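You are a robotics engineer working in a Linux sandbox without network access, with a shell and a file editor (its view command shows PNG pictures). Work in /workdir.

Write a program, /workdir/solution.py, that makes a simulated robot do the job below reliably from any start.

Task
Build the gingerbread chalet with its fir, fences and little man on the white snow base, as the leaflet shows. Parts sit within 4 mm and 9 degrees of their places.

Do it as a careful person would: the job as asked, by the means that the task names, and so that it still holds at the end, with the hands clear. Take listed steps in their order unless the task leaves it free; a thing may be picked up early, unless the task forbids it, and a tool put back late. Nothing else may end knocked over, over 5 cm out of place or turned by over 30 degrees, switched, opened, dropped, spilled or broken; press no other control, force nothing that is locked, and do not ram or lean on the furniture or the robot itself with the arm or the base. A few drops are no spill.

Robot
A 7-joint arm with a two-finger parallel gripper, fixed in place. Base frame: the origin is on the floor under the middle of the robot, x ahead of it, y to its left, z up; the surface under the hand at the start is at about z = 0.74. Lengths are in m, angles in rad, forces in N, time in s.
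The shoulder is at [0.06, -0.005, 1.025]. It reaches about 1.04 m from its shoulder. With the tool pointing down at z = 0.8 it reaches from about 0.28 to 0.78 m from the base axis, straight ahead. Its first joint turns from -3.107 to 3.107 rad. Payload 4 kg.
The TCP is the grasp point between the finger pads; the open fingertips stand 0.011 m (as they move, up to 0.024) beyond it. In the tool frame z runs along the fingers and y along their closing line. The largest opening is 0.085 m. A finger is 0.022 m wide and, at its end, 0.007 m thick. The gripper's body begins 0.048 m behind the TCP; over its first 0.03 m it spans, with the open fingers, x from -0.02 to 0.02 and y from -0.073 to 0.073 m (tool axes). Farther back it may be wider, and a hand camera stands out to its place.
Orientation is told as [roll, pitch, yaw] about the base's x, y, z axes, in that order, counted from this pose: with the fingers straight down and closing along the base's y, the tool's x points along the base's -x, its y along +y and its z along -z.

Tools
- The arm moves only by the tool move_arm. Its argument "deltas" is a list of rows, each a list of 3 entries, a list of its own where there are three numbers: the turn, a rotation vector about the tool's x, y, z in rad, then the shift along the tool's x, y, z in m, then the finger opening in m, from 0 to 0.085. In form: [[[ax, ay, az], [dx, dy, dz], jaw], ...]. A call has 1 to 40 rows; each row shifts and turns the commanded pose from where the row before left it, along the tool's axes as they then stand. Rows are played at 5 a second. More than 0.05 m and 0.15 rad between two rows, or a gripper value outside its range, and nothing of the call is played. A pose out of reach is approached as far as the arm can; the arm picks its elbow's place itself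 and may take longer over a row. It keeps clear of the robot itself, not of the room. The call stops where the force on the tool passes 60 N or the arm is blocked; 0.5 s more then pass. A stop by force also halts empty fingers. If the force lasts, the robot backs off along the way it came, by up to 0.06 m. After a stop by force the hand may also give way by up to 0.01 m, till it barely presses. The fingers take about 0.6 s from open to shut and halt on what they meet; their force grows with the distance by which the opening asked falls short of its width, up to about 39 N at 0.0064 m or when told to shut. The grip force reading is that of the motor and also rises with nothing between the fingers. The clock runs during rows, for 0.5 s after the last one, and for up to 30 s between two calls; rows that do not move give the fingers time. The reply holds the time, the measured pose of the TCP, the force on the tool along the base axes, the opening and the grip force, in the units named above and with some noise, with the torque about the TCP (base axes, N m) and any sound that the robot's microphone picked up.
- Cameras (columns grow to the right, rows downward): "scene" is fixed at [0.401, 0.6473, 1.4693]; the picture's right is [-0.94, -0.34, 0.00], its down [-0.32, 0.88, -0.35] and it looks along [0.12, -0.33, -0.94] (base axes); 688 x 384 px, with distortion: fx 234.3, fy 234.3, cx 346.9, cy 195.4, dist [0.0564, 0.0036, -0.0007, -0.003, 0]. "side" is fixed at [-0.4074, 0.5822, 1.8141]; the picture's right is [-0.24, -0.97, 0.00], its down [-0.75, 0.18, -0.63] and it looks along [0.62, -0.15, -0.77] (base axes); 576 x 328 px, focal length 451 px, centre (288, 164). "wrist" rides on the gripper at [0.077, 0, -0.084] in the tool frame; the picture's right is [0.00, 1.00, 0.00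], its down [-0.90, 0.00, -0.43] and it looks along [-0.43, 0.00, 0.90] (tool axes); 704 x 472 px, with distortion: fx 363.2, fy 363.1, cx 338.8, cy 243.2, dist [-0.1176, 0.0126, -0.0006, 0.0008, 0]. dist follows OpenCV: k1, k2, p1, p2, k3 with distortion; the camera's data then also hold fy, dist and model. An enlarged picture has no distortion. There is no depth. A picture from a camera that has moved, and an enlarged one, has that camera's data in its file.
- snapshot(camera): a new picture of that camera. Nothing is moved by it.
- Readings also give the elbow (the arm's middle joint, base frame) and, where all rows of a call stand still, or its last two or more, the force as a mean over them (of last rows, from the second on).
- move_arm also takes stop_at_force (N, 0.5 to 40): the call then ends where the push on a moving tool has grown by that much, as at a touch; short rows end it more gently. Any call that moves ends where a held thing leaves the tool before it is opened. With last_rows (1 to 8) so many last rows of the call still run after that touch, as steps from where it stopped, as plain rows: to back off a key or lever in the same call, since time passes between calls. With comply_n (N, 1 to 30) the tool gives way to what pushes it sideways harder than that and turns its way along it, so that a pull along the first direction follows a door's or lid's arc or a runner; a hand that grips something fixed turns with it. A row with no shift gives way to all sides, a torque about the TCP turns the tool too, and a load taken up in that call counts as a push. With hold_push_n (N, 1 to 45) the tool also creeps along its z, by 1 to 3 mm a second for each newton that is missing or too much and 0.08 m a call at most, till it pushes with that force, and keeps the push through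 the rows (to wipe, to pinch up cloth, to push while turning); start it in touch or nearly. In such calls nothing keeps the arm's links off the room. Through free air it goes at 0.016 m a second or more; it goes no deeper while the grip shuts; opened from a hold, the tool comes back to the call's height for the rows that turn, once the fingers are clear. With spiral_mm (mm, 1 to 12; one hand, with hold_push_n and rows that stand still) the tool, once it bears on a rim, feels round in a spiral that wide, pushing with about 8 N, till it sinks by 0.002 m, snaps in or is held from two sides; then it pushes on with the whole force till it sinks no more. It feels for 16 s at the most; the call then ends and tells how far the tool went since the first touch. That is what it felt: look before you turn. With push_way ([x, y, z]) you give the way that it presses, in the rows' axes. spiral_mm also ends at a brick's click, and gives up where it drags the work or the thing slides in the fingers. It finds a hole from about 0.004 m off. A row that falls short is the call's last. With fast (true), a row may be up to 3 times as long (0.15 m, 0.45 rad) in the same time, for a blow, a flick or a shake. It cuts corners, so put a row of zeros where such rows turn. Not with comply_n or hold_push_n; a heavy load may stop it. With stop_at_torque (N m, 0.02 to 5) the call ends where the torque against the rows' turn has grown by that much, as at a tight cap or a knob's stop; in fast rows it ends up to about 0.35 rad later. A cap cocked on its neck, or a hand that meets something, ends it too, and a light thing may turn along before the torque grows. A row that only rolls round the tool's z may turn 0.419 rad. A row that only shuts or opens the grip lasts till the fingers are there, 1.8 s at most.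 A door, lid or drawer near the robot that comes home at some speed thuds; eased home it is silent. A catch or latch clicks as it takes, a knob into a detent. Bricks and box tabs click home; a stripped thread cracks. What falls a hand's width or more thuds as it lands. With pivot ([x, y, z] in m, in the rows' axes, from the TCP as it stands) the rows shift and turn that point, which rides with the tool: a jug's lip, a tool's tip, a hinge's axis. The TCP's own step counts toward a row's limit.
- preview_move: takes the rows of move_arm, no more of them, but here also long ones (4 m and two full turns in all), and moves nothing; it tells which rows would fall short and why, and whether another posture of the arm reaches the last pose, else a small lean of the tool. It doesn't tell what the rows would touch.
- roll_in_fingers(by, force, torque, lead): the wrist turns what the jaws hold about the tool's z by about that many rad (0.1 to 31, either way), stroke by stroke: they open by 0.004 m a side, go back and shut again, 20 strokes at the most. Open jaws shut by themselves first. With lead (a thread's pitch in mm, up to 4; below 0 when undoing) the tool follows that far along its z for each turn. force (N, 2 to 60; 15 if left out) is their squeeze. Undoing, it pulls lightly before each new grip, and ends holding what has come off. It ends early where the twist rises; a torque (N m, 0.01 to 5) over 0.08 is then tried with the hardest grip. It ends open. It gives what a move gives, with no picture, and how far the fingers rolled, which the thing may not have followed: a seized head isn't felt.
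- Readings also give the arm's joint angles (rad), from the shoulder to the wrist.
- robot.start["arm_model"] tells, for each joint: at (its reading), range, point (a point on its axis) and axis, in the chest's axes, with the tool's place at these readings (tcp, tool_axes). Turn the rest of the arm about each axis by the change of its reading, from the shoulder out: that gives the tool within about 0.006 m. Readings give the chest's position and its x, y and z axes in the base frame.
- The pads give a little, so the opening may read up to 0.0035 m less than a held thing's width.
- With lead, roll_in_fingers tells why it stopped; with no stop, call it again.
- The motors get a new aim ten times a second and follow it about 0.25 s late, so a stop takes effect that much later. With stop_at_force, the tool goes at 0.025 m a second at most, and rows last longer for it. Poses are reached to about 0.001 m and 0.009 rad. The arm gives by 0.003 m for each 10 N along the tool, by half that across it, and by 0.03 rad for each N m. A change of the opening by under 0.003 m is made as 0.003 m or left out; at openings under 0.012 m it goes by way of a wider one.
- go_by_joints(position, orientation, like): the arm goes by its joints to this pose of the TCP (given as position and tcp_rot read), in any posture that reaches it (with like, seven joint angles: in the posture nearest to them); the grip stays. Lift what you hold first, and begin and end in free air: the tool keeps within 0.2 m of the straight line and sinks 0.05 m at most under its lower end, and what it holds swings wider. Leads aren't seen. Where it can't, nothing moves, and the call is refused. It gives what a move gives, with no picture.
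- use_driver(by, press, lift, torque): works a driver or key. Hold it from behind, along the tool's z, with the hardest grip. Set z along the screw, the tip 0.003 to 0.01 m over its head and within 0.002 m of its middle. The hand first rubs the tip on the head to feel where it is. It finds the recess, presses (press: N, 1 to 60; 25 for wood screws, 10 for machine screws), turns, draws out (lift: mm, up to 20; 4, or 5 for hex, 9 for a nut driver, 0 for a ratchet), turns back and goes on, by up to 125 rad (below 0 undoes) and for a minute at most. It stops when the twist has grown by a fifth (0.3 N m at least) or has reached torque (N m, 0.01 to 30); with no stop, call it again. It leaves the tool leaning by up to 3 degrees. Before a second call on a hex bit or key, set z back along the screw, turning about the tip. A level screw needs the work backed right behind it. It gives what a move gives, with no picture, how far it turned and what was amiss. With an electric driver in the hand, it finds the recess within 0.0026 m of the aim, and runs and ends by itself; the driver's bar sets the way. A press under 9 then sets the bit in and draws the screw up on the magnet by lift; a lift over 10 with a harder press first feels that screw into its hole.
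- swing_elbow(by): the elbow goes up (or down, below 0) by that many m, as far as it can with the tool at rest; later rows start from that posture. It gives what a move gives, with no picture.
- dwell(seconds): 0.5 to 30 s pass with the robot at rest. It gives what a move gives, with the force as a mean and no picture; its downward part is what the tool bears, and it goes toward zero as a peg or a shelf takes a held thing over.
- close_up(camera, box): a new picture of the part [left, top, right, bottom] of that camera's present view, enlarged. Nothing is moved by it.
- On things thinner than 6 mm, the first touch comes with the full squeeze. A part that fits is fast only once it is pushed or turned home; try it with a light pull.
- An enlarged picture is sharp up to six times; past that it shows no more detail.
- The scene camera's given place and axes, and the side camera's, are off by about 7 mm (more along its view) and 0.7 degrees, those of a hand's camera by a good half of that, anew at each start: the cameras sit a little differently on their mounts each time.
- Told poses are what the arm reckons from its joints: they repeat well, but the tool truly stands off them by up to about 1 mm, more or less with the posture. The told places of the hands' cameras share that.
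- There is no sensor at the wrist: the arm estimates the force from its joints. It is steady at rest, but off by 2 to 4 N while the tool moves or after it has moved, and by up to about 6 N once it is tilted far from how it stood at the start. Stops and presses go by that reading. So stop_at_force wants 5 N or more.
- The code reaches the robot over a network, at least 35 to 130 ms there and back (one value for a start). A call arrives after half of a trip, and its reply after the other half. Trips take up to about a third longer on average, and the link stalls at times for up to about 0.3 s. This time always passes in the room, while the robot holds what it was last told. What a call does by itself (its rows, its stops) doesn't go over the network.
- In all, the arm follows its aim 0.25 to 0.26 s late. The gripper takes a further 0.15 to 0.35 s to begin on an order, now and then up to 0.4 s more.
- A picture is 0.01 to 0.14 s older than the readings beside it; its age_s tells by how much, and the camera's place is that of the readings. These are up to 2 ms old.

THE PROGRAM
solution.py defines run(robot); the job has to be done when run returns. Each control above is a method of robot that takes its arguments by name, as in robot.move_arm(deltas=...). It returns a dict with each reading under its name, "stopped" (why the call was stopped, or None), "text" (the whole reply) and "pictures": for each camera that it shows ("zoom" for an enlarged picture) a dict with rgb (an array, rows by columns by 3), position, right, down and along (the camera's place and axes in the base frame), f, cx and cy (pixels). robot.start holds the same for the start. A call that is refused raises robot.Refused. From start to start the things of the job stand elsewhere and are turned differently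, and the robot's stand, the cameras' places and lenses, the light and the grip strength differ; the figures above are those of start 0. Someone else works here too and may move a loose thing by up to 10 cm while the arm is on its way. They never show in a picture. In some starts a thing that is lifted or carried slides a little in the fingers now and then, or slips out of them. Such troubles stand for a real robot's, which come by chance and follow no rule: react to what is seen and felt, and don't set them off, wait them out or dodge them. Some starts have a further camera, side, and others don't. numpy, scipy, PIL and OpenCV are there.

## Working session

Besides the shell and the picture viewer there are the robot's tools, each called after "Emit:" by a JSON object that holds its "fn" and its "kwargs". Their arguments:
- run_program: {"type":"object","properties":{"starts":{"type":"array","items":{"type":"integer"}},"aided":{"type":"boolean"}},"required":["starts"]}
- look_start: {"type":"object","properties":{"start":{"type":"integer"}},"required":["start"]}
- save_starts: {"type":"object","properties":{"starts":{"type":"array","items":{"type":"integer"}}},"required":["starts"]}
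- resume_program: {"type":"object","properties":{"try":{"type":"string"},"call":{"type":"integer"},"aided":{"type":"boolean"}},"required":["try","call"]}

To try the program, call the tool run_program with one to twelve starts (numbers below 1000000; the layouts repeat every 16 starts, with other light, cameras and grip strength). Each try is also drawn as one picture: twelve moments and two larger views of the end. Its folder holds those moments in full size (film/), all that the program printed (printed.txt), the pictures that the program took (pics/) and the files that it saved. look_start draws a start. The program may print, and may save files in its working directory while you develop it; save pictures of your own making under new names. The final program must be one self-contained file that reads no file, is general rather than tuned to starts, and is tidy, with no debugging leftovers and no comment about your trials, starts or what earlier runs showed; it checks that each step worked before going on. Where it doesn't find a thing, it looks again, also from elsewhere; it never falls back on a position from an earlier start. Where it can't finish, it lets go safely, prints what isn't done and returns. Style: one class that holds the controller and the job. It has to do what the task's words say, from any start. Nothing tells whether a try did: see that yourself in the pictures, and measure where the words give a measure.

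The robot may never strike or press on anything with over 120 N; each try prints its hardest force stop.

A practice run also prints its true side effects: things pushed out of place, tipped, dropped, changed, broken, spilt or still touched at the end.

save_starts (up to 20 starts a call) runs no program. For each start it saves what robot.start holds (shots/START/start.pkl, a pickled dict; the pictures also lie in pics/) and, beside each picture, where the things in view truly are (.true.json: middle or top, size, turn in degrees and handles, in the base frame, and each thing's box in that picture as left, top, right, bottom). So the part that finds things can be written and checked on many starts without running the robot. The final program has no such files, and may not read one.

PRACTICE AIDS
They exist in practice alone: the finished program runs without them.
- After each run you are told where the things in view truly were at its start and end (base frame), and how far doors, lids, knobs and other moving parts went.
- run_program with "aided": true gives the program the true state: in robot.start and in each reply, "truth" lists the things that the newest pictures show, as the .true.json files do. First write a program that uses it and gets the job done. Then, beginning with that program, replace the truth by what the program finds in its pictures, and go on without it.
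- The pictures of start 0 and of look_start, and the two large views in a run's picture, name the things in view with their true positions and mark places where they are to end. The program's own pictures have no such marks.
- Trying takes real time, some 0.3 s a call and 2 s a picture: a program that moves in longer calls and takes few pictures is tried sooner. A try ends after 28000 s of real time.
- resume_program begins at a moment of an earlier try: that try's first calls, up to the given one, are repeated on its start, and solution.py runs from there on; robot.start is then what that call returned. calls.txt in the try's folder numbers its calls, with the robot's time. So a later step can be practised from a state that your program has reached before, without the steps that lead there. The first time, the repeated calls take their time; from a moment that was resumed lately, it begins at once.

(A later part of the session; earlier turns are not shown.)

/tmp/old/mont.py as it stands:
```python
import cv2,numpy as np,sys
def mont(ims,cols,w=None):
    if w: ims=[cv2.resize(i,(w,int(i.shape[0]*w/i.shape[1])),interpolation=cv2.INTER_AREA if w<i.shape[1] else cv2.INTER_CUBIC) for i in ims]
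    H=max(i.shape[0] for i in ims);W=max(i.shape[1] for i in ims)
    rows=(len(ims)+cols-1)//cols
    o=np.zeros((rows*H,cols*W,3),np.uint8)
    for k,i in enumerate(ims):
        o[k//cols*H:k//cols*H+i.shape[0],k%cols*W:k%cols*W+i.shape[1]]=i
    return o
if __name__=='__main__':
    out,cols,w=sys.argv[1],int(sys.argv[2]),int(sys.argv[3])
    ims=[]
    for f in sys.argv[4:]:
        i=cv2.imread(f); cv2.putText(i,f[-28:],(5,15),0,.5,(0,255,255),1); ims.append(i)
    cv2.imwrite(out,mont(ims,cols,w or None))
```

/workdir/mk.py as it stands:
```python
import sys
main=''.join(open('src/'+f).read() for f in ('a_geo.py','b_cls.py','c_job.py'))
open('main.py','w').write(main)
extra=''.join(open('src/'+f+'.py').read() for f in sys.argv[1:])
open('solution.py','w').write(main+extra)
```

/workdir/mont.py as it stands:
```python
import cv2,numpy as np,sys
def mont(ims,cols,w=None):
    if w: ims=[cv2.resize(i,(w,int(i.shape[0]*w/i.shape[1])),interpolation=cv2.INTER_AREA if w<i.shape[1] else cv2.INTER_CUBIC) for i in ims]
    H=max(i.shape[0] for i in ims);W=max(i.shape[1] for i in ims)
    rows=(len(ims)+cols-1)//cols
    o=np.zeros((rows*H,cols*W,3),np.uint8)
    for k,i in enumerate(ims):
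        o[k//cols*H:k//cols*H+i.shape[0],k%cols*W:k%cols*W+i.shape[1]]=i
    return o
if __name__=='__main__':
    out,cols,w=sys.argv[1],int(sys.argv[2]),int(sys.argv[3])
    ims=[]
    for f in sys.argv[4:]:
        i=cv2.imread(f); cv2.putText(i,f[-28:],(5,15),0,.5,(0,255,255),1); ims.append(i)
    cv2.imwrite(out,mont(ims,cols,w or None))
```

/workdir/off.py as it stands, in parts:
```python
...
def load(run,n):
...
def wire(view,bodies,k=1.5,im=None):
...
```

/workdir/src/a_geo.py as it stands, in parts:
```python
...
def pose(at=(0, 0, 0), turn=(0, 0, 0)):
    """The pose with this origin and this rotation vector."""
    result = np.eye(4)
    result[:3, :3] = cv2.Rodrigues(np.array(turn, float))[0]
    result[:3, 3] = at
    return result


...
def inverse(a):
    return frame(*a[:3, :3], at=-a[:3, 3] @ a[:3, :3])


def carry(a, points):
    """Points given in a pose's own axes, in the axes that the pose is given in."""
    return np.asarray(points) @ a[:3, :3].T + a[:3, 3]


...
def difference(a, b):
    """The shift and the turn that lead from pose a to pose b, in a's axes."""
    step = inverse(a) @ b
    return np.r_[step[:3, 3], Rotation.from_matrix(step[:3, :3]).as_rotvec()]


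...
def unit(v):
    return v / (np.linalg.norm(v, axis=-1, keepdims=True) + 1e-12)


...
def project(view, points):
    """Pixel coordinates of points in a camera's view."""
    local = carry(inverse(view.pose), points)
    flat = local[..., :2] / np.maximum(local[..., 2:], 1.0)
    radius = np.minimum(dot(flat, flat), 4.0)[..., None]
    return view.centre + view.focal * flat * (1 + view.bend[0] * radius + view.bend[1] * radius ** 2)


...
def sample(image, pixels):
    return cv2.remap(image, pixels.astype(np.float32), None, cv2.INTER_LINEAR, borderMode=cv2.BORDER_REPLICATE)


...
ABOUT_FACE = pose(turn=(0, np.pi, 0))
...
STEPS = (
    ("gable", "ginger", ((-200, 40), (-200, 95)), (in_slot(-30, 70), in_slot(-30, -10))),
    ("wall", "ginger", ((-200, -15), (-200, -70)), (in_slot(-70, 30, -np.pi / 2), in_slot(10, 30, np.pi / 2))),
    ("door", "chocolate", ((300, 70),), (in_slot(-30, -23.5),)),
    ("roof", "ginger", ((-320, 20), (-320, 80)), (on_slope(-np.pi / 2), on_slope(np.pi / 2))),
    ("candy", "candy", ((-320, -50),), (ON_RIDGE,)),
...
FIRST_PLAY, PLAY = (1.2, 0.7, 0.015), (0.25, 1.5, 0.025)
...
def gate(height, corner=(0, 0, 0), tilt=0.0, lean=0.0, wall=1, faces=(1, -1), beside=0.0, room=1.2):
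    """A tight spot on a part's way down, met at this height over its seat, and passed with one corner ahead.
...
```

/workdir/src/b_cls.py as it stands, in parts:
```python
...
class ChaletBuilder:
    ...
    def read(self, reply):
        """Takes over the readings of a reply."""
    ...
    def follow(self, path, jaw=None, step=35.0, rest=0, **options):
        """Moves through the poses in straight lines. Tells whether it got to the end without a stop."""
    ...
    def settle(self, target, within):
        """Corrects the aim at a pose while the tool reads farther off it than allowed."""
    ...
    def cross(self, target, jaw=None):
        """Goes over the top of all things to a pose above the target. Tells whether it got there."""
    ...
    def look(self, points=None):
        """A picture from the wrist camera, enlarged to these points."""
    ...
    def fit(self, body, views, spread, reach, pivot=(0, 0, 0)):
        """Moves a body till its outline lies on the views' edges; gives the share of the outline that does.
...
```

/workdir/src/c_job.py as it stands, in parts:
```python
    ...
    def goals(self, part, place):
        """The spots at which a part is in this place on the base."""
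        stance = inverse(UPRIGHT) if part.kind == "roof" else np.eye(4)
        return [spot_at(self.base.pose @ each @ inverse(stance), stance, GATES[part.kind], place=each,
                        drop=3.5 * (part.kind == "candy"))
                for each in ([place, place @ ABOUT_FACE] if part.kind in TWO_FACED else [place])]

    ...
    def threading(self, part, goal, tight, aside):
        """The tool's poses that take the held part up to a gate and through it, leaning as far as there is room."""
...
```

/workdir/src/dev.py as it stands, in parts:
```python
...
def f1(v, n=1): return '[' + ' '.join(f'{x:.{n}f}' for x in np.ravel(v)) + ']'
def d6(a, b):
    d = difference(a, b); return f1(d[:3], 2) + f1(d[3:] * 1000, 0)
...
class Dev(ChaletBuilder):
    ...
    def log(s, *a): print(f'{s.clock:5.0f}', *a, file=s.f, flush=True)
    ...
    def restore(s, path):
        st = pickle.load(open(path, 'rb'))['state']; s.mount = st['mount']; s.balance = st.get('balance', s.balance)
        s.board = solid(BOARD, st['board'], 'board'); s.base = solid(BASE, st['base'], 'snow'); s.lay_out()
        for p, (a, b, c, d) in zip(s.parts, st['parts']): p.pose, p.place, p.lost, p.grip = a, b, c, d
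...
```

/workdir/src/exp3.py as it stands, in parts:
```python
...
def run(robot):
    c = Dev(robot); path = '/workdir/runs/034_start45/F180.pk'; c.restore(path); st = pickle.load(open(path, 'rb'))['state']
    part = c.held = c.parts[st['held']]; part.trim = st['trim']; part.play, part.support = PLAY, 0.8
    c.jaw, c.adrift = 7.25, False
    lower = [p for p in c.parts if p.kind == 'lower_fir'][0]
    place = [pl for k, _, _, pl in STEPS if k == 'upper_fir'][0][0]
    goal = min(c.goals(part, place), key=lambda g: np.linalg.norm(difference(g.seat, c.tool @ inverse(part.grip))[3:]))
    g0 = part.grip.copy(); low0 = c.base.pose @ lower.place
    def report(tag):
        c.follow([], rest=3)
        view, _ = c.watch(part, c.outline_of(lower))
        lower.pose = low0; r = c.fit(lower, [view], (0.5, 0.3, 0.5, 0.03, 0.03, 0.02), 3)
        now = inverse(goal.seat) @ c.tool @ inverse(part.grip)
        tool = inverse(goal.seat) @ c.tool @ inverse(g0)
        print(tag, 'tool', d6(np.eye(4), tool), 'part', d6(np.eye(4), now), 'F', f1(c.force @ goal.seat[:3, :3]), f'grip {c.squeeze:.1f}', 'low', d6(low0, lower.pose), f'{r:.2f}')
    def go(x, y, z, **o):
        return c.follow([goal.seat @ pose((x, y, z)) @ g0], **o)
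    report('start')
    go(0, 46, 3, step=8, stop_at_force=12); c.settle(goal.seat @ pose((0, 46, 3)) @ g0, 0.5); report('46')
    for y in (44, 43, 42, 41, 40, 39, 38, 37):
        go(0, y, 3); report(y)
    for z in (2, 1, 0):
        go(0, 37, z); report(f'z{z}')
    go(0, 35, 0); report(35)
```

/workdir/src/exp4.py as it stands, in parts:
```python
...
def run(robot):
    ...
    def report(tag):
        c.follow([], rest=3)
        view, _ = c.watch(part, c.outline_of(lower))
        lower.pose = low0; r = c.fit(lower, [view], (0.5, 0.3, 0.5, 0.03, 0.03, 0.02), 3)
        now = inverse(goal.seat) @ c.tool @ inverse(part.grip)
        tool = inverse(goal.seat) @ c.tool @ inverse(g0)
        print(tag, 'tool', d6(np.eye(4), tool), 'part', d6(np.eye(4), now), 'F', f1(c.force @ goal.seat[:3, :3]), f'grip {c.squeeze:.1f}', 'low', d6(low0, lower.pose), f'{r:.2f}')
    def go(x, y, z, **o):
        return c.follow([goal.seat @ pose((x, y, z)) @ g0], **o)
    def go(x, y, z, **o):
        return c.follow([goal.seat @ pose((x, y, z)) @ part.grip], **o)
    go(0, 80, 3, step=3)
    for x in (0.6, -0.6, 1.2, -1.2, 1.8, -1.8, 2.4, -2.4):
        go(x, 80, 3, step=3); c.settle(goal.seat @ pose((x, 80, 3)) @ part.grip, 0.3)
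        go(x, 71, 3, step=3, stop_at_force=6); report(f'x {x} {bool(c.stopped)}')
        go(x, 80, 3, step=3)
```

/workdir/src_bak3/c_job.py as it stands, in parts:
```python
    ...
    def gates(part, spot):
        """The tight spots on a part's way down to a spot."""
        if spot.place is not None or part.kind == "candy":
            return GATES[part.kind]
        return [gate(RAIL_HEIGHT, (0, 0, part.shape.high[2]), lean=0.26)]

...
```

```bash
cd /workdir && cat > t37.py <<'E'
# the lower fir as seen in the views taken while the upper fir is held
from off import *
import re,glob
from multiprocessing import Pool
def go(run):
    on=False; out=[]; lastL=None; gate='s'; seq=[]; res=[]
    for line in open(f'runs/{run}/log.txt'):
        if re.search(r'PUT c\d+ upper_fir True',line): on=True
        if not on: continue
        if 'PUT ->' in line: break
        m=re.search(r'THREAD c\d+ (\S+)',line)
        if m: gate=m[1]
        m=re.search(r'fit(\d+) L\[(\d+)\] (\w+)',line)
        if m and m[2]!=lastL: lastL=m[2]; seq.append((int(m[1]),gate))
        m=re.search(r'watch \[(\S+) ',line)
        if m: seq[-1]+=(m[1],)
        m=re.search(r'went_in \w+ \[(\S+) ',line)
        if m: seq[-1]+=(m[1],)
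    base=None
    for k,(n,gate,*rest) in enumerate(seq[:9]):
        if k==0: continue
        c,b,views,d=load(run,n); v=views[0]; b.pose=v.tool@inverse(b.grip)
        if gate=='s':
            c.fit(c.base,[v],(1.5,1.5,0.3,0.001,0.001,0.01),2)
        low=[p for p in c.parts if p.kind=='lower_fir'][0]; nominal=low.pose=c.base.pose@low.place
        r=c.fit(low,[v],(0.6,0.2,0.6,0.03,0.01,0.01),4)
        seat=min((c.base.pose@pl for pl in (STEPS[6][3][0],STEPS[6][3][0]@ABOUT_FACE)),key=lambda s:np.linalg.norm(difference(s,b.pose)[3:]))
        if (b.grip@c.mount)[0,3]<0: flip=-1
        else: flip=1
        pts=carry(inverse(seat),carry(low.pose,[(0,0,0),(0,76,0)]))[:,0]*flip
        if gate=='s': res.append(f's {pts[0]:.1f}/{pts[1]:.1f}({r:.1f})')
        elif gate in('76','70','32','12.0') and len(rest)==2: res.append(f'g{gate[:2]} {pts[1]:.1f}({r:.1f}) p{float(rest[1])*flip:.1f} d{float(rest[0])*flip:.1f}')
    return run[-2:]+' '+' | '.join(res)
if __name__=='__main__':
    runs=[r[5:] for r in sorted(glob.glob('runs/03[34]_start*'))]
    for r in Pool(2).map(go,runs): print(r)
E
OMP_NUM_THREADS=1 python3 t37.py
```

```text
24 s 0.3/0.5(0.9) | s 0.4/0.6(0.9) | g76 -0.5(0.8) p-0.7 d-0.0 | g70 0.9(0.9) p0.4 d-0.0 | g32 0.8(0.9) p0.3 d0.1 | g12 0.7(0.9) p-0.3 d-0.7 | g12 0.6(0.9) p0.4 d-0.1
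25 s 0.5/0.5(1.0) | s 0.4/0.4(1.0) | g76 0.7(0.9) p0.3 d0.1 | g70 0.2(0.9) p-0.1 d0.1 | g32 2.1(0.9) p1.7 d1.0 | g12 3.4(0.8) p0.9 d1.2 | g12 2.8(0.9) p1.1 d1.0
26 s 0.3/0.3(0.9) | s 0.3/0.4(0.9) | g76 0.5(0.9) p0.1 d-0.0 | g70 0.2(0.9) p-0.2 d-0.1 | g32 0.8(0.9) p1.0 d0.8 | g12 1.4(0.9) p1.2 d0.9 | g12 1.1(0.9) p0.9 d1.3
27 s 0.3/0.3(1.0) | s 0.4/0.3(0.9) | g76 -0.1(0.9) p-0.2 d-0.1 | g70 -0.1(0.8) p-0.2 d0.1 | g32 -0.3(0.9) p0.3 d0.1 | g12 -0.5(0.9) p-0.1 d-0.8 | g12 -0.1(0.9) p0.5 d0.1
28 s 0.7/0.7(0.9) | s 0.7/0.9(0.9) | g76 1.3(0.9) p-0.1 d0.0 | g70 1.2(0.8) p-0.9 d0.0 | g32 7.2(0.9) p4.2 d3.6 | g32 0.0(0.9) p-0.5 d0.2
29 s 0.2/0.7(1.0) | s 0.2/0.7(0.9) | g76 0.6(0.9) p0.7 d0.1 | g70 -0.2(0.9) p-0.9 d0.0 | g32 -0.7(0.9) p-1.2 d-0.1 | g12 1.1(0.9) p-0.4 d0.2 | g12 1.4(0.9) p0.1 d0.5
30 s -0.1/-0.3(1.0) | s -0.0/-0.1(0.9) | g76 0.0(0.9) p0.5 d-0.0 | g70 -0.4(0.9) p-0.6 d0.0 | g32 0.4(0.8) p0.5 d0.8 | g12 0.7(0.9) p0.6 d0.3 | g12 0.5(0.9) p0.2 d0.3
31 s 0.2/0.1(1.0) | s 0.2/0.1(1.0) | g76 0.1(0.8) p-0.1 d-0.0 | g70 -0.3(0.9) p-0.2 d0.0 | g32 0.1(0.9) p0.4 d0.1 | g12 -0.2(0.9) p-0.2 d0.1 | g12 -0.0(0.9) p-0.1 d0.1
32 s 0.3/0.3(1.0) | s 0.4/0.5(0.9) | g76 -0.2(0.8) p0.1 d0.2 | g70 -0.5(0.8) p-0.1 d-0.1 | g32 -0.0(0.9) p0.2 d0.6 | g12 0.2(0.9) p1.2 d1.0 | g12 0.3(1.0) p1.6 d0.8
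33 s 0.6/0.9(1.0) | s 0.6/0.8(1.0) | g76 0.6(0.8) p-0.2 d-0.0
34 s 0.4/0.6(0.9) | s 0.4/0.3(0.9) | g76 0.9(0.8) p0.3 d-0.1 | g70 -0.4(0.9) p0.3 d0.1 | g32 0.1(0.9) p0.6 d0.4 | g12 -0.3(1.0) p-0.1 d0.1 | g12 0.0(1.0) p-0.2 d0.5
35 s -0.1/-0.3(1.0) | s -0.1/-0.3(1.0) | g76 5.3(0.9) p3.4 d4.2 | g76 -6.1(0.8) p-17.8 d-17.9 | g76 -4.6(0.6) p-3.5 d-3.3
36 s 0.3/0.6(1.0) | s 0.3/0.6(1.0) | g76 -0.3(1.0) p-0.3 d0.1 | g70 -0.3(1.0) p-0.1 d-0.0 | g32 0.6(0.9) p1.4 d0.7 | g12 0.1(1.0) p0.3 d-0.1 | g12 0.2(1.0) p0.4 d0.1
37 s 0.0/-0.2(1.0) | s 0.1/-0.1(0.9) | g76 -0.2(0.9) p-0.1 d0.1 | g70 -0.4(0.9) p-0.1 d-0.0 | g32 -0.3(1.0) p0.5 d0.8 | g12 -0.0(0.9) p1.2 d1.2
38 s 0.3/0.4(0.9) | s 0.3/0.3(0.9) | g76 -0.2(0.8) p-0.5 d0.0 | g70 -0.0(0.9) p0.3 d-0.0 | g32 -0.0(0.9) p0.1 d-0.1 | g12 -0.3(0.9) p-0.8 d-0.3 | g12 -0.4(0.9) p-0.1 d0.0
39 s 0.1/-0.5(0.9) | s 0.1/-0.5(0.9) | g76 -0.7(0.8) p0.2 d0.1 | g70 -0.7(0.8) p-0.2 d-0.0 | g32 -0.8(0.9) p-0.4 d-0.0 | g12 -1.4(0.9) p-0.6 d-1.0 | g12 -1.0(0.9) p0.3 d0.1
40 s 0.2/0.2(0.9) | s 0.2/0.1(0.9) | g76 -0.5(0.8) p-0.3 d0.1 | g70 -0.1(0.9) p0.5 d0.0 | g32 0.0(0.8) p0.6 d0.0 | g12 -0.5(0.9) p-0.1 d-0.4 | g12 -0.3(0.9) p-0.0 d0.0
41 s 0.5/0.8(1.0) | s 0.5/0.8(1.0) | g76 2.5(1.0) p-1.3 d-1.5 | g70 -0.6(0.2) p8.1 d9.3
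42 s 0.1/-0.0(0.9) | s 0.1/-0.0(0.9) | g76 0.5(0.9) p-0.2 d-0.0 | g70 0.2(0.9) p-0.4 d-0.1 | g32 0.8(0.9) p0.5 d0.5 | g12 1.4(1.0) p0.5 d0.1 | g12 1.4(1.0) p0.5 d0.2
43 s 0.1/-0.2(1.0) | s 0.1/-0.2(0.9) | g76 -0.2(0.8) p0.6 d0.1 | g70 -0.1(0.9) p0.3 d-0.0 | g32 -0.1(0.9) p0.4 d0.2 | g12 0.0(0.9) p0.5 d1.0 | g12 0.4(1.0) p0.5 d0.8
44 s 0.4/0.5(0.9) | s 0.3/0.6(0.9) | g76 0.6(0.9) p0.2 d0.0 | g70 0.6(0.9) p0.2 d-0.0 | g32 1.1(0.9) p1.1 d0.9 | g12 1.6(0.9) p0.8 d0.7 | g12 1.6(1.0) p1.5 d1.1
45 s 0.4/1.1(1.0) | s 0.4/1.1(1.0) | g76 1.4(0.9) p-0.2 d0.2 | g70 1.2(0.9) p-0.5 d-0.1 | g32 5.7(0.5) p4.8 d5.0 | g32 5.8(0.5) p3.7 d4.0
46 s 0.1/0.1(1.0) | s 0.1/-0.0(0.9) | g76 -0.4(0.9) p-0.2 d-0.0 | g70 -0.7(0.9) p-0.3 d0.0 | g32 -0.4(0.9) p0.4 d0.4 | g12 -0.2(0.9) p-0.1 d-0.5 | g12 0.2(0.9) p0.2 d0.2
47 s 0.1/-0.2(0.9) | s 0.2/-0.1(0.9) | g76 0.3(0.8) p1.1 d-0.0 | g70 0.1(0.9) p0.4 d0.0 | g32 -0.4(0.9) p0.4 d0.1 | g12 -0.0(1.0) p0.4 d-0.5 | g12 0.6(1.0) p0.8 d0.2
```

```bash
cd /workdir && python3 - <<'E'
s=open('src/exp3.py').read()
head=s[:s.index("    report('start')")]
open('src/exp4.py','w').write(head+'''    def go(x, y, z, **o):
        return c.follow([goal.seat @ pose((x, y, z)) @ part.grip], **o)
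    go(0.8, 66, 3, step=3); go(0.8, 39.5, 3, step=3); go(0.8, 35, 0, step=3); go(0.8, 16, 0, step=3, stop_at_force=8); report('16')
    for x in (0.8, 0.3, 1.3, -0.2, 1.8, -0.7, 2.3, -1.2):
        go(x, 16, 0, step=3); c.settle(goal.seat @ pose((x, 16, 0)) @ part.grip, 0.3)
        go(x, 7, 0, step=3, stop_at_force=6); report(f'x {x} {bool(c.stopped)}')
        go(x, 16, 0, step=3)
''')
E
python3 mk.py dev exp4
```

```text
(no output)
```

Emit:
{"fn": "resume_program", "kwargs": {"try": "034_start45", "call": 518}}

```text
start 45: the program ran to its end; ended at 889 s after 73 calls; force stops 0; side effects: chalet fir high is still touched; picture: runs/040_start45/film.png
truly, at the start (base frame, m): snow base middle [0.497, 0.328, 0.765], turned -148.0 degrees; gingerbread gable middle [0.398, 0.498, 0.805], turned -45.0 degrees; gingerbread wall middle [0.32, 0.42, 0.781], turned -45.0 degrees; gingerbread roof middle [0.299, 0.569, 0.791], turned -45.0 degrees; white chocolate fence middle [0.695, 0.088, 0.772], turned -45.0 degrees; gingerbread gable middle [0.437, 0.537, 0.805], turned -45.0 degrees; gingerbread wall middle [0.359, 0.459, 0.781], turned -45.0 degrees; gingerbread roof middle [0.341, 0.611, 0.791], turned -45.0 degrees; white chocolate fence middle [0.734, 0.127, 0.772], turned -45.0 degrees; candy stick middle [0.249, 0.519, 0.766], turned -65.0 degrees; chocolate door middle [0.773, 0.166, 0.779], turned -45.0 degrees; fir half with a split top middle [0.67, 0.226, 0.79], turned -45.0 degrees; fir half with a split foot middle [0.709, 0.265, 0.799], turned -45.0 degrees; gingerbread man middle [0.61, 0.166, 0.787], turned -45.0 degrees; chalet board middle [0.511, 0.328, 0.752], turned -45.0 degrees
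truly, at the end (base frame, m): snow base middle [0.497, 0.328, 0.765], turned -148.0 degrees; gingerbread gable middle [0.56, 0.285, 0.819], turned -148.0 degrees; gingerbread roof middle [0.566, 0.335, 0.847], turned 122.0 degrees; white chocolate fence middle [0.695, 0.088, 0.772], turned -45.0 degrees; gingerbread gable middle [0.517, 0.353, 0.819], turned -148.0 degrees; gingerbread wall middle [0.505, 0.297, 0.795], turned -58.0 degrees; gingerbread roof middle [0.512, 0.303, 0.847], turned -58.0 degrees; white chocolate fence middle [0.734, 0.127, 0.772], turned -45.0 degrees; candy stick middle [0.539, 0.318, 0.88], turned 32.0 degrees; chocolate door middle [0.51, 0.364, 0.793], turned -148.0 degrees; fir half with a split top middle [0.45, 0.256, 0.804], turned 32.0 degrees; fir half with a split foot middle [0.45, 0.256, 0.83], turned 122.0 degrees; gingerbread man middle [0.61, 0.166, 0.787], turned -45.0 degrees; chalet board middle [0.511, 0.328, 0.752], turned -45.0 degrees; chalet leaflet middle [0.725, 0.564, 0.873], turned -35.0 degrees
16 tool [0.53 16.50 0.77][-4 3 1] part [0.34 16.48 0.77][-5 3 -1] F [0.5 2.1 -1.1] grip 6.2 low [0.01 -0.14 -0.87][-10 7 -1] 0.94
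x 0.8 False tool [0.67 6.90 0.49][-5 3 1] part [0.73 6.83 0.67][-7 3 1] F [0.1 0.9 0.4] grip 5.8 low [0.25 -0.11 -0.62][-13 2 1] 0.92
x 0.3 False tool [-0.45 7.50 -0.09][-4 3 1] part [0.06 7.42 0.03][-5 3 7] F [-0.1 0.7 0.0] grip 5.1 low [0.23 -0.08 -0.23][-10 1 0] 0.93
x 1.3 False tool [0.37 7.41 -0.33][3 3 -4] part [0.98 7.36 -0.04][1 2 3] F [-1.5 0.3 0.7] grip 6.3 low [0.34 -0.12 -0.82][-13 7 -0] 0.94
x -0.2 False tool [-1.10 7.41 -0.42][3 3 -4] part [0.49 7.41 -0.17][1 2 14] F [-1.1 1.0 0.3] grip 5.4 low [0.12 -0.10 -0.47][-11 1 1] 0.94
x 1.8 False tool [1.37 7.12 0.35][-1 3 -11] part [1.62 7.08 0.46][-2 3 -8] F [-0.6 2.1 -0.9] grip 5.7 low [0.20 -0.16 -1.16][-21 -0 0] 0.92
x -0.7 False tool [-1.09 6.91 -0.06][3 3 -4] part [0.58 6.87 -0.17][3 3 15] F [0.0 1.0 1.3] grip 5.7 low [0.20 -0.12 -0.69][-13 1 1] 0.93
x 2.3 False tool [1.45 7.62 0.49][-2 -5 -11] part [1.57 7.55 0.53][-3 -5 -10] F [-1.4 1.1 0.3] grip 6.0 low [0.46 -0.16 -1.23][-21 -0 -1] 0.92
x -1.2 False tool [-1.17 6.30 0.88][-4 3 1] part [0.35 6.23 0.72][-3 4 18] F [-0.6 -0.5 0.2] grip 5.8 low [0.65 -0.10 -0.47][-12 1 -0] 0.94
```

```bash
cd /workdir && awk '/PICK c.*door/{f=1} f{print} /PUT ->/{if(f&&++n==3)exit}' runs/034_start47/log.txt | grep -E "fit|filled" | cut -c1-90 | head -22; grep -h "PICK c.*door" runs/03[34]_start*/log.txt | cut -c13-90 | sed 's/c[0-9]* //' | sort | uniq -c | sort -rn | head -20
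```

```text
  339 fit80 L[42] door 0.99/111 [0.66 -0.12 0.33][-5 -2 0]
  339   filled 0.85
  372 fit81 L[43] door* 0.90/49 [-0.14 0.00 -0.00][0 0 1]
  372 fit82 L[43] door* 0.82/49 [0.00 0.03 -0.01][-2 0 0]
  372 fit83 L[43] base 0.99/520 [-0.45 -0.27 0.02][0 0 -1]
  378 fit84 L[44] door* 0.99/49 [0.01 0.00 -0.00][-0 -0 -1]
  378 fit85 L[44] door* 0.96/49 [-0.00 -0.07 -0.02][0 -0 -0]
  378 fit86 L[44] base 0.88/377 [-0.07 0.22 -0.75][-0 0 -1]
  380 fit87 L[45] door* 0.99/49 [0.04 -0.00 0.00][-0 0 1]
  380 fit88 L[45] door* 0.96/49 [0.00 -0.06 0.09][-3 0 0]
  380 fit89 L[45] base 0.88/309 [0.15 0.38 0.01][-0 0 -0]
  389 fit90 L[46] door* 0.81/49 [-0.04 0.00 -0.00][-0 -0 -2]
  389 fit91 L[46] door* 0.96/49 [-0.00 1.22 -0.10][2 0 -0]
  391 fit92 L[47] door* 0.41/49 [-0.03 0.00 0.00][-0 0 -0]
  391 fit93 L[47] door* 0.96/49 [0.00 8.19 -0.33][10 -0 0]
  396 fit94 L[48] door* 1.00/49 [-0.00 -0.00 0.00][0 0 0]
  396 fit95 L[48] door* 0.93/49 [0.00 0.14 -0.09][5 0 0]
  396 fit96 L[48] base 0.99/522 [-0.11 -0.27 0.37][0 0 -0]
  401 fit97 L[49] door* 0.92/49 [0.01 0.00 -0.00][-0 -0 -0]
  401 fit98 L[49] door* 0.89/49 [-0.00 -0.14 0.09][-5 -0 -0]
  401 fit99 L[49] base 0.89/372 [0.01 0.20 -0.36][-0 0 -0]
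  403 fit100 L[50] door* 0.99/49 [0.02 0.00 0.00][0 0 -0]
      1 385 door [0 54 14] [0.00 -0.94 -0.34] [0.00 -0.34 0.94] cost 0.80 True real 96
      1 378 door [0 51 13] [0.00 -0.94 -0.34] [0.00 -0.34 0.94] cost 0.74 True real 89
      1 369 door [0 51 13] [0.00 -0.94 -0.34] [0.00 -0.34 0.94] cost 0.71 True real 68
      1 348 door [0 41 -21] [-0.00 -0.77 0.64] [-0.00 0.64 0.77] cost 6.42 False real 
      1 320 door [0 29 -22] [-0.00 -0.00 1.00] [0.00 -1.00 -0.00] cost 11.29 False rea
      1 301 door [0 54 14] [0.00 -0.94 -0.34] [0.00 -0.34 0.94] cost 0.84 True real 48
      1 295 door [0 51 13] [0.00 -0.94 -0.34] [0.00 -0.34 0.94] cost 0.72 True real 49
      1 270 door [0 51 13] [0.00 -0.94 -0.34] [0.00 -0.34 0.94] cost 0.75 True real 69
      1 264 door [0 48 12] [0.00 -0.94 -0.34] [0.00 -0.34 0.94] cost 0.67 True real 43
      1 263 door [0 51 13] [0.00 -0.94 -0.34] [0.00 -0.34 0.94] cost 0.67 True real 65
      1 253 door [0 51 13] [0.00 -0.94 -0.34] [0.00 -0.34 0.94] cost 0.79 True real 42
      1 247 door [0 51 13] [0.00 -0.94 -0.34] [0.00 -0.34 0.94] cost 0.78 True real 60
      1 245 door [0 52 10] [0.00 -0.98 -0.17] [0.00 0.17 -0.98] cost 3.00 True real 63
      1 245 door [0 51 13] [0.00 -0.94 -0.34] [0.00 -0.34 0.94] cost 0.80 True real 62
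      1 243 door [0 54 14] [0.00 -0.94 -0.34] [0.00 -0.34 0.94] cost 0.77 True real 58
      1 242 door [0 51 13] [0.00 -0.94 -0.34] [0.00 -0.34 0.94] cost 0.73 True real 41
      1 237 door [0 52 10] [0.00 -0.98 -0.17] [0.00 0.17 -0.98] cost 3.00 True real 60
      1 235 door [0 52 10] [0.00 -0.98 -0.17] [0.00 0.17 -0.98] cost 3.00 True real 60
      1 231 door [0 51 13] [0.00 -0.94 -0.34] [0.00 -0.34 0.94] cost 0.75 True real 55
      1 230 door [0 51 13] [0.00 -0.94 -0.34] [0.00 -0.34 0.94] cost 0.72 True real 38
```

```bash
cd /workdir && python3 - <<'E'
import cv2,numpy as np
ims=[cv2.imread(f'runs/034_start47/F{n:03d}.jpg') for n in (88,89,91,93)]
cv2.imwrite('v/a.png',np.vstack([np.hstack(ims[:2]),np.hstack(ims[2:])]))
E
```

```text
(no output)
```

View /workdir/v/a.png

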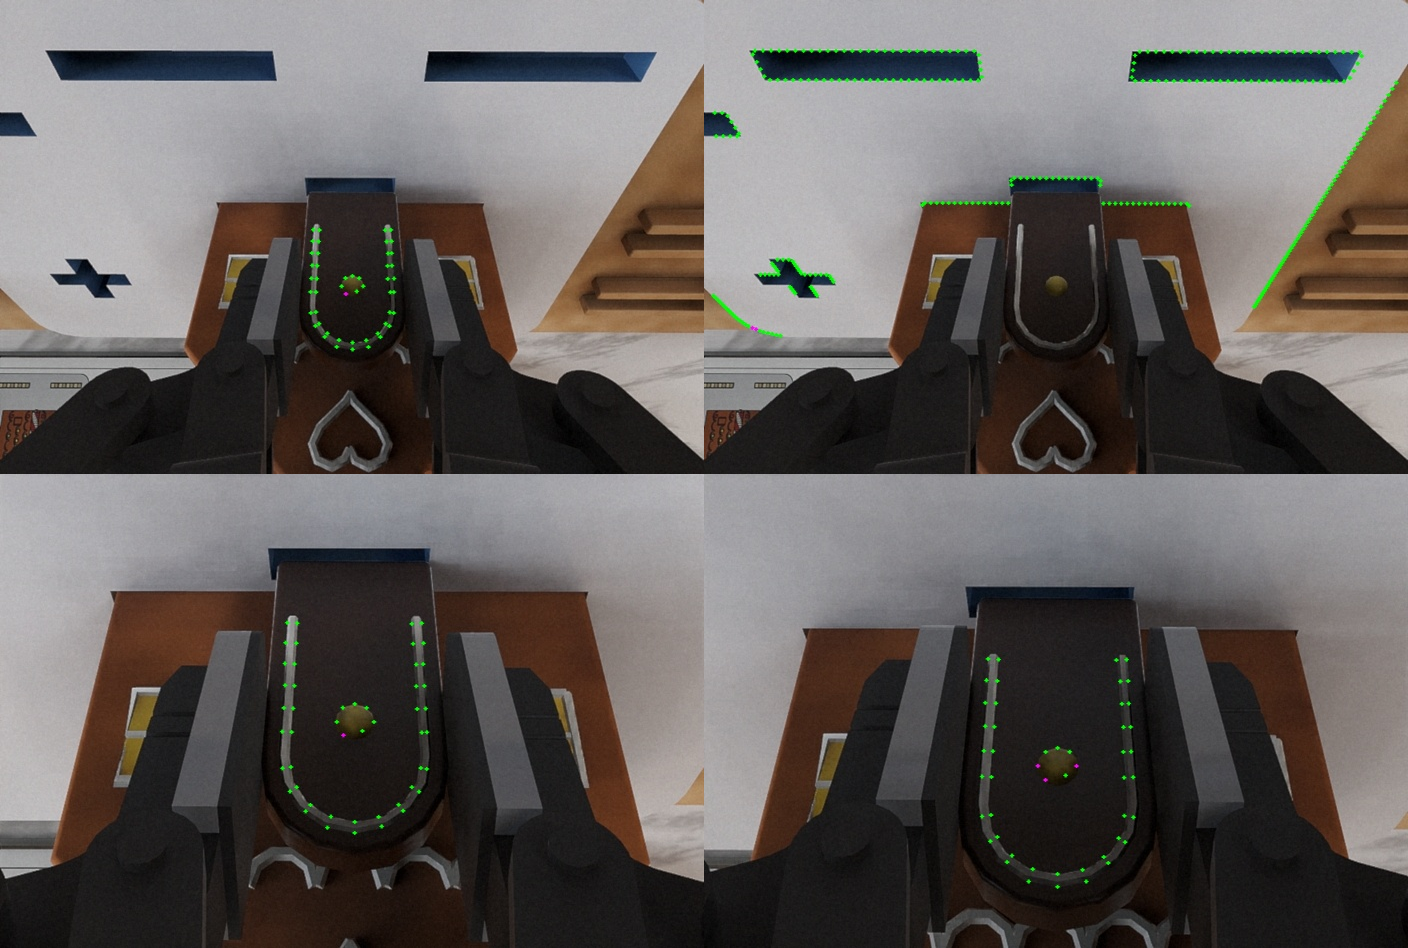

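```bash
cd /workdir && cat > t38.py <<'E'
from off import *
ims=[]
for n in map(int,sys.argv[2:]):
    c,b,views,d=load(sys.argv[1],n); v=views[0]
    b=c.held or b
    if d['who']!='base': c.fit(b,views,d['spread'],d['reach'],d['pivot'])
    im=wire(v,[b],1.0); ims.append(im)
ims+= [ims[0]*0]*(len(ims)%2)
cv2.imwrite('v/a.png',np.vstack([np.hstack(ims[k:k+2]) for k in range(0,len(ims),2)]))
E
OMP_NUM_THREADS=1 python3 t38.py 034_start47 80 82 88 91
```

```text
(no output)
```

View /workdir/v/a.png

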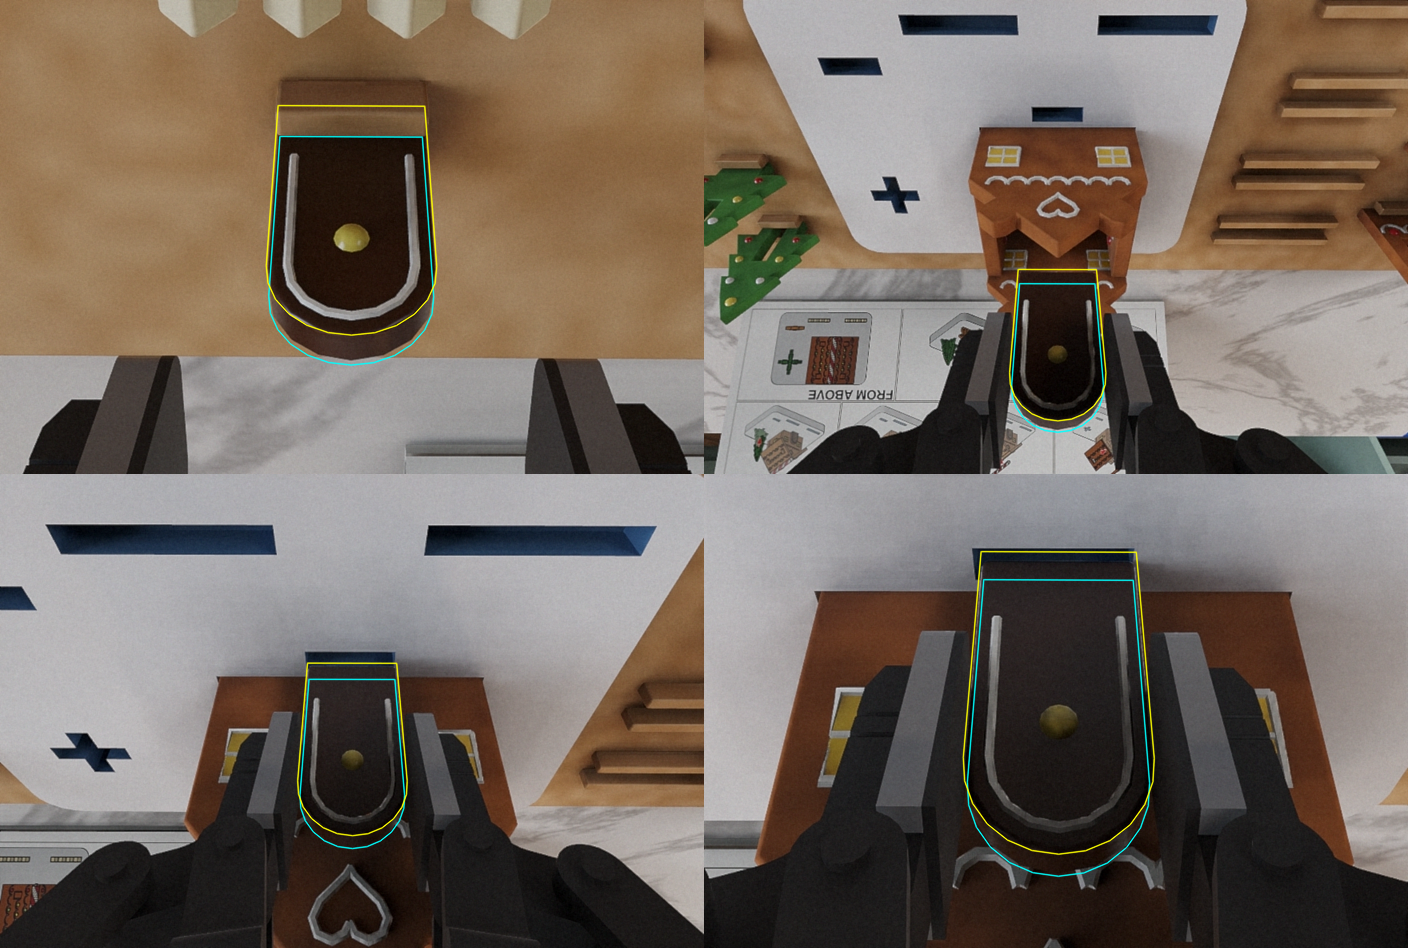

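```bash
cd /workdir && cat > t39.py <<'E'
# the door's foot in the views taken while it is held
from off import *
import re,glob
def seq(run):
    on=False; lastL=None; out=[]
    for line in open(f'runs/{run}/log.txt'):
        if re.search(r'PUT c\d+ door True',line): on=True
        if not on: continue
        if 'PUT ->' in line: break
        m=re.search(r'fit(\d+) L\[(\d+)\] door\*',line)
        if m:
            if m[2]==lastL: out[-1]=int(m[1])
            else: out.append(int(m[1]))
            lastL=m[2]
    return out
if __name__=='__main__':
    rows=[]
    for run in [r[5:] for r in sorted(glob.glob('runs/03[34]_start*'))]:
        row=[]
        for n in seq(run)[1:4]:
            c,b,views,d=load(run,n); v=views[0]; c.fit(b,views,d['spread'],d['reach'],d['pivot'])
            face=np.sign(carry(inverse(b.pose),v.pose[:3,3])[2])
            eye=v.pose[:3,3]; mid=carry(b.pose,(0,0,4*face)); ax=b.pose[:3,0]; up=unit(np.cross(ax,mid-eye)); up*=np.sign(up@b.pose[:3,1])
            xs,ys=np.meshgrid(np.arange(-18,18,.25),np.arange(-7,7,.25))
            im=sample(np.float32(v.rgb),project(v,mid+xs[...,None]*ax+ys[...,None]*up))
            im=np.uint8(255*np.clip(im/255,0,1)**.6)[:,:,::-1].copy(); im[28,:10]=im[28,-10:]=(0,0,255); im[28,68:76]=(0,255,255)
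            row.append(im)
        cv2.putText(row[0],run[-2:],(2,12),0,.45,(0,255,0),1)
        rows.append(np.hstack(row))
    k=len(rows)//3
    cv2.imwrite('v/a.png',cv2.resize(np.hstack([np.vstack(rows[i*k:(i+1)*k]) for i in range(3)]),None,fx=1.4,fy=1.4,interpolation=cv2.INTER_CUBIC))
E
OMP_NUM_THREADS=1 python3 t39.py
```

```text
(no output)
```

View /workdir/v/a.png

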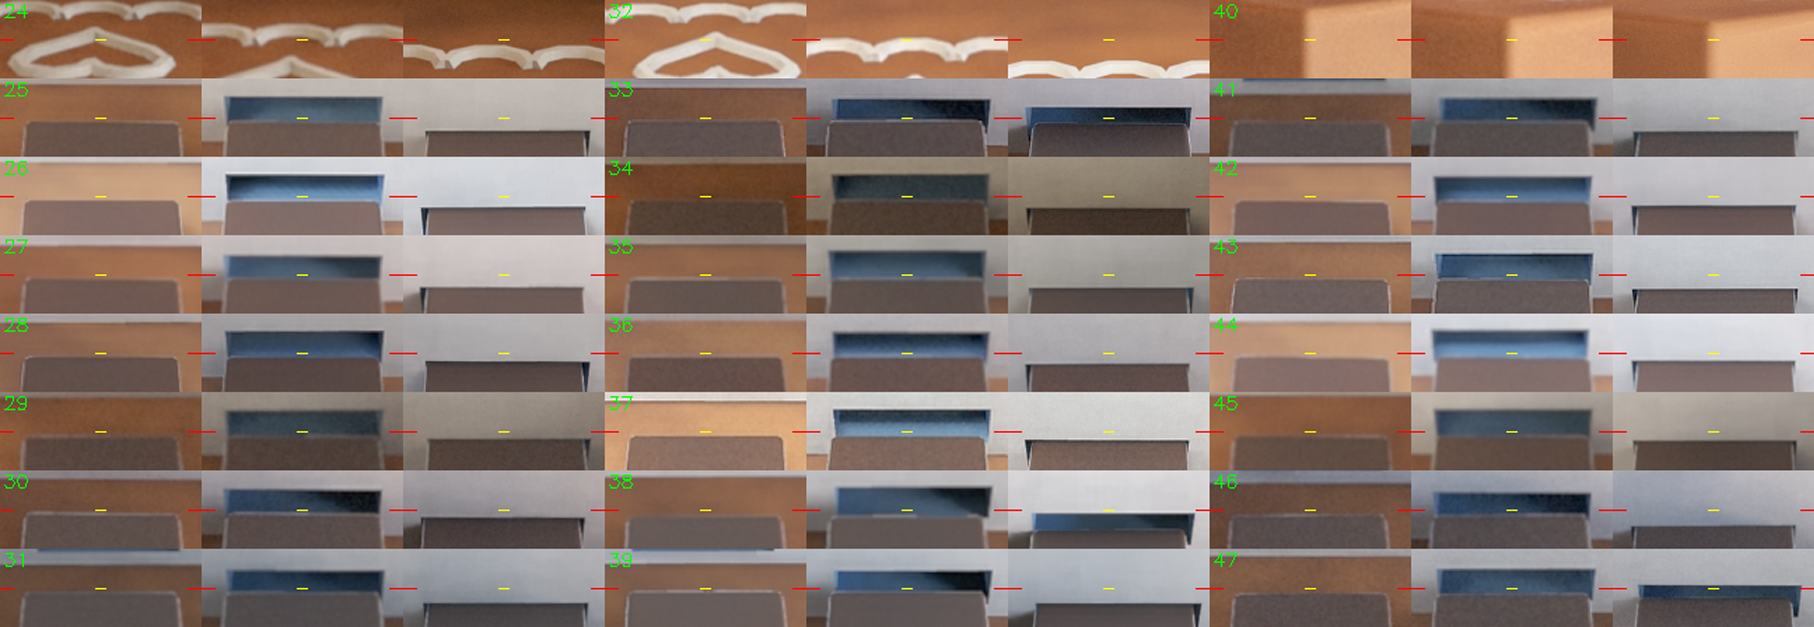

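```bash
cd /workdir && cat > src/exp5.py <<'E'

START = 47
def run(robot):
    c = Dev(robot); path = '/workdir/runs/034_start47/F090.pk'; c.restore(path); st = pickle.load(open(path, 'rb'))['state']
    part = c.held = c.parts[st['held']]; part.trim = st['trim']; part.play, part.support = PLAY, 0.8
    c.jaw, c.adrift = 27.2, False
    goal = c.goals(part, STEPS[2][3][0])[0]; g0 = part.grip.copy(); crops = []
    def report(tag):
        c.follow([], rest=2)
        tool = inverse(goal.seat) @ c.tool @ inverse(g0)
        v = c.look(carry(goal.seat, [(-24, 12, -12), (24, 12, 12), (0, 30, 0)]))
        im = np.ascontiguousarray(v.rgb[:, :, ::-1]); im = np.uint8(255 * (im / 255) ** .7)
        p = project(v, carry(c.tool @ inverse(g0), [(-14, 20, 4), (-14, 0, 4), (14, 0, 4), (14, 20, 4)]))
        cv2.polylines(im, [np.int32(p * 16)], False, (0, 255, 255), 1, cv2.LINE_AA, 4); cv2.putText(im, str(tag), (5, 30), 0, 1, (0, 0, 255), 2)
        crops.append(cv2.resize(im, (470, 316)))
        print(tag, d6(np.eye(4), tool), 'corners', f1(carry(tool, [(14, 0, 4), (-14, 0, 4)]), 1), 'F', f1(c.force @ goal.seat[:3, :3]))
    approach, passage = c.threading(part, goal, goal.gates[0], np.zeros(3))
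    c.follow(approach, step=8, stop_at_force=12); c.settle(approach[-1], 0.5); report('appr')
    for k, tool in enumerate(passage):
        if k and tool is passage[k - 1]: continue
        c.follow([tool], step=3, stop_at_force=10); report(k)
    crops += [crops[0] * 0] * (-len(crops) % 4)
    cv2.imwrite('crops.png', np.vstack([np.hstack(crops[k:k + 4]) for k in range(0, len(crops), 4)]))
E
python3 mk.py dev exp5
```

```text
(no output)
```

Emit:
{"fn": "resume_program", "kwargs": {"try": "034_start47", "call": 250}}

```text
start 47: the program ran to its end; ended at 415 s after 53 calls; force stops 0; side effects: chalet door is still touched; picture: runs/041_start47/film.png
truly, at the start (base frame, m): snow base middle [0.442, 0.484, 0.765], turned -45.0 degrees; gingerbread gable middle [0.322, 0.647, 0.805], turned -45.0 degrees; gingerbread wall middle [0.244, 0.569, 0.781], turned -45.0 degrees; gingerbread roof middle [0.223, 0.718, 0.791], turned -45.0 degrees; white chocolate fence middle [0.619, 0.237, 0.772], turned -45.0 degrees; gingerbread gable middle [0.361, 0.686, 0.805], turned -45.0 degrees; gingerbread wall middle [0.283, 0.608, 0.781], turned -45.0 degrees; gingerbread roof middle [0.265, 0.76, 0.791], turned -45.0 degrees; white chocolate fence middle [0.658, 0.276, 0.772], turned -45.0 degrees; candy stick middle [0.173, 0.668, 0.766], turned -116.0 degrees; chocolate door middle [0.697, 0.315, 0.779], turned -45.0 degrees; fir half with a split top middle [0.594, 0.375, 0.79], turned -45.0 degrees; fir half with a split foot middle [0.633, 0.414, 0.799], turned -45.0 degrees; gingerbread man middle [0.534, 0.315, 0.787], turned -45.0 degrees; chalet board middle [0.435, 0.477, 0.752], turned -45.0 degrees
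truly, at the end (base frame, m): snow base middle [0.442, 0.484, 0.765], turned -45.0 degrees; gingerbread gable middle [0.413, 0.499, 0.819], turned -45.0 degrees; gingerbread wall middle [0.47, 0.499, 0.795], turned -135.0 degrees; gingerbread roof middle [0.223, 0.718, 0.791], turned -45.0 degrees; white chocolate fence middle [0.619, 0.237, 0.772], turned -45.0 degrees; gingerbread gable middle [0.471, 0.555, 0.819], turned -45.0 degrees; gingerbread wall middle [0.414, 0.555, 0.795], turned -135.0 degrees; gingerbread roof middle [0.265, 0.76, 0.791], turned -45.0 degrees; white chocolate fence middle [0.658, 0.276, 0.772], turned -45.0 degrees; candy stick middle [0.173, 0.668, 0.766], turned -125.0 degrees; chocolate door middle [0.405, 0.49, 0.801], turned -45.0 degrees; fir half with a split top middle [0.594, 0.375, 0.79], turned -45.0 degrees; fir half with a split foot middle [0.633, 0.414, 0.799], turned -45.0 degrees; gingerbread man middle [0.534, 0.315, 0.787], turned -45.0 degrees; chalet board middle [0.435, 0.477, 0.752], turned -45.0 degrees; chalet leaflet middle [0.699, 0.639, 0.873], turned -45.0 degrees
appr [1.26 17.33 -1.07][300 -17 116] corners [15.2 17.7 3.2 -12.6 14.6 2.3] F [0.3 -0.9 -0.6]
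0 [1.48 15.33 -1.15][300 -17 116] corners [15.4 15.7 3.1 -12.4 12.6 2.2] F [0.5 0.1 0.2]
1 [0.85 13.33 0.05][300 -17 116] corners [14.8 13.7 4.4 -13.1 10.6 3.4] F [-0.4 0.5 0.0]
3 [-0.50 13.53 -0.86][300 -17 116] corners [13.4 13.9 3.4 -14.4 10.8 2.5] F [1.6 -0.2 1.1]
5 [-0.39 12.90 -0.66][301 -13 85] corners [13.6 12.8 3.5 -14.3 10.6 2.8] F [-0.5 0.9 0.1]
6 [-0.48 12.23 -1.51][303 -2 43] corners [13.5 11.6 2.4 -14.5 10.4 2.2] F [-0.6 -1.0 0.2]
7 [-0.64 11.68 -1.23][303 -1 -2] corners [13.4 10.5 2.6 -14.6 10.5 2.6] F [-0.6 -0.5 1.3]
9 [-0.79 11.58 0.83][303 -2 -1] corners [13.2 10.4 4.7 -14.8 10.4 4.6] F [-0.6 -0.8 -1.5]
11 [-0.36 10.94 0.42][257 -3 3] corners [13.6 10.0 4.3 -14.4 9.9 4.2] F [0.6 -1.8 -0.5]
12 [0.08 10.39 0.53][219 -2 -0] corners [14.1 9.5 4.5 -13.9 9.5 4.4] F [0.7 -0.9 -0.0]
13 [-0.43 10.61 0.49][172 -2 2] corners [13.6 9.9 4.5 -14.4 9.9 4.4] F [-0.4 -0.1 0.4]
14 [-0.19 9.89 0.55][128 -1 -0] corners [13.8 9.4 4.5 -14.2 9.4 4.5] F [-0.0 -0.4 -0.4]
15 [-0.35 9.47 0.07][90 0 -1] corners [13.7 9.1 4.1 -14.3 9.1 4.1] F [-1.3 -0.4 0.3]
16 [-0.21 9.45 0.36][47 3 -0] corners [13.8 9.3 4.3 -14.2 9.3 4.4] F [0.6 0.3 0.4]
17 [-0.40 8.72 0.21][5 2 1] corners [13.6 8.7 4.2 -14.4 8.7 4.2] F [0.2 -0.5 0.9]
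19 [0.30 8.43 -0.36][5 2 1] corners [14.3 8.4 3.6 -13.7 8.4 3.7] F [-0.6 1.0 0.9]
```

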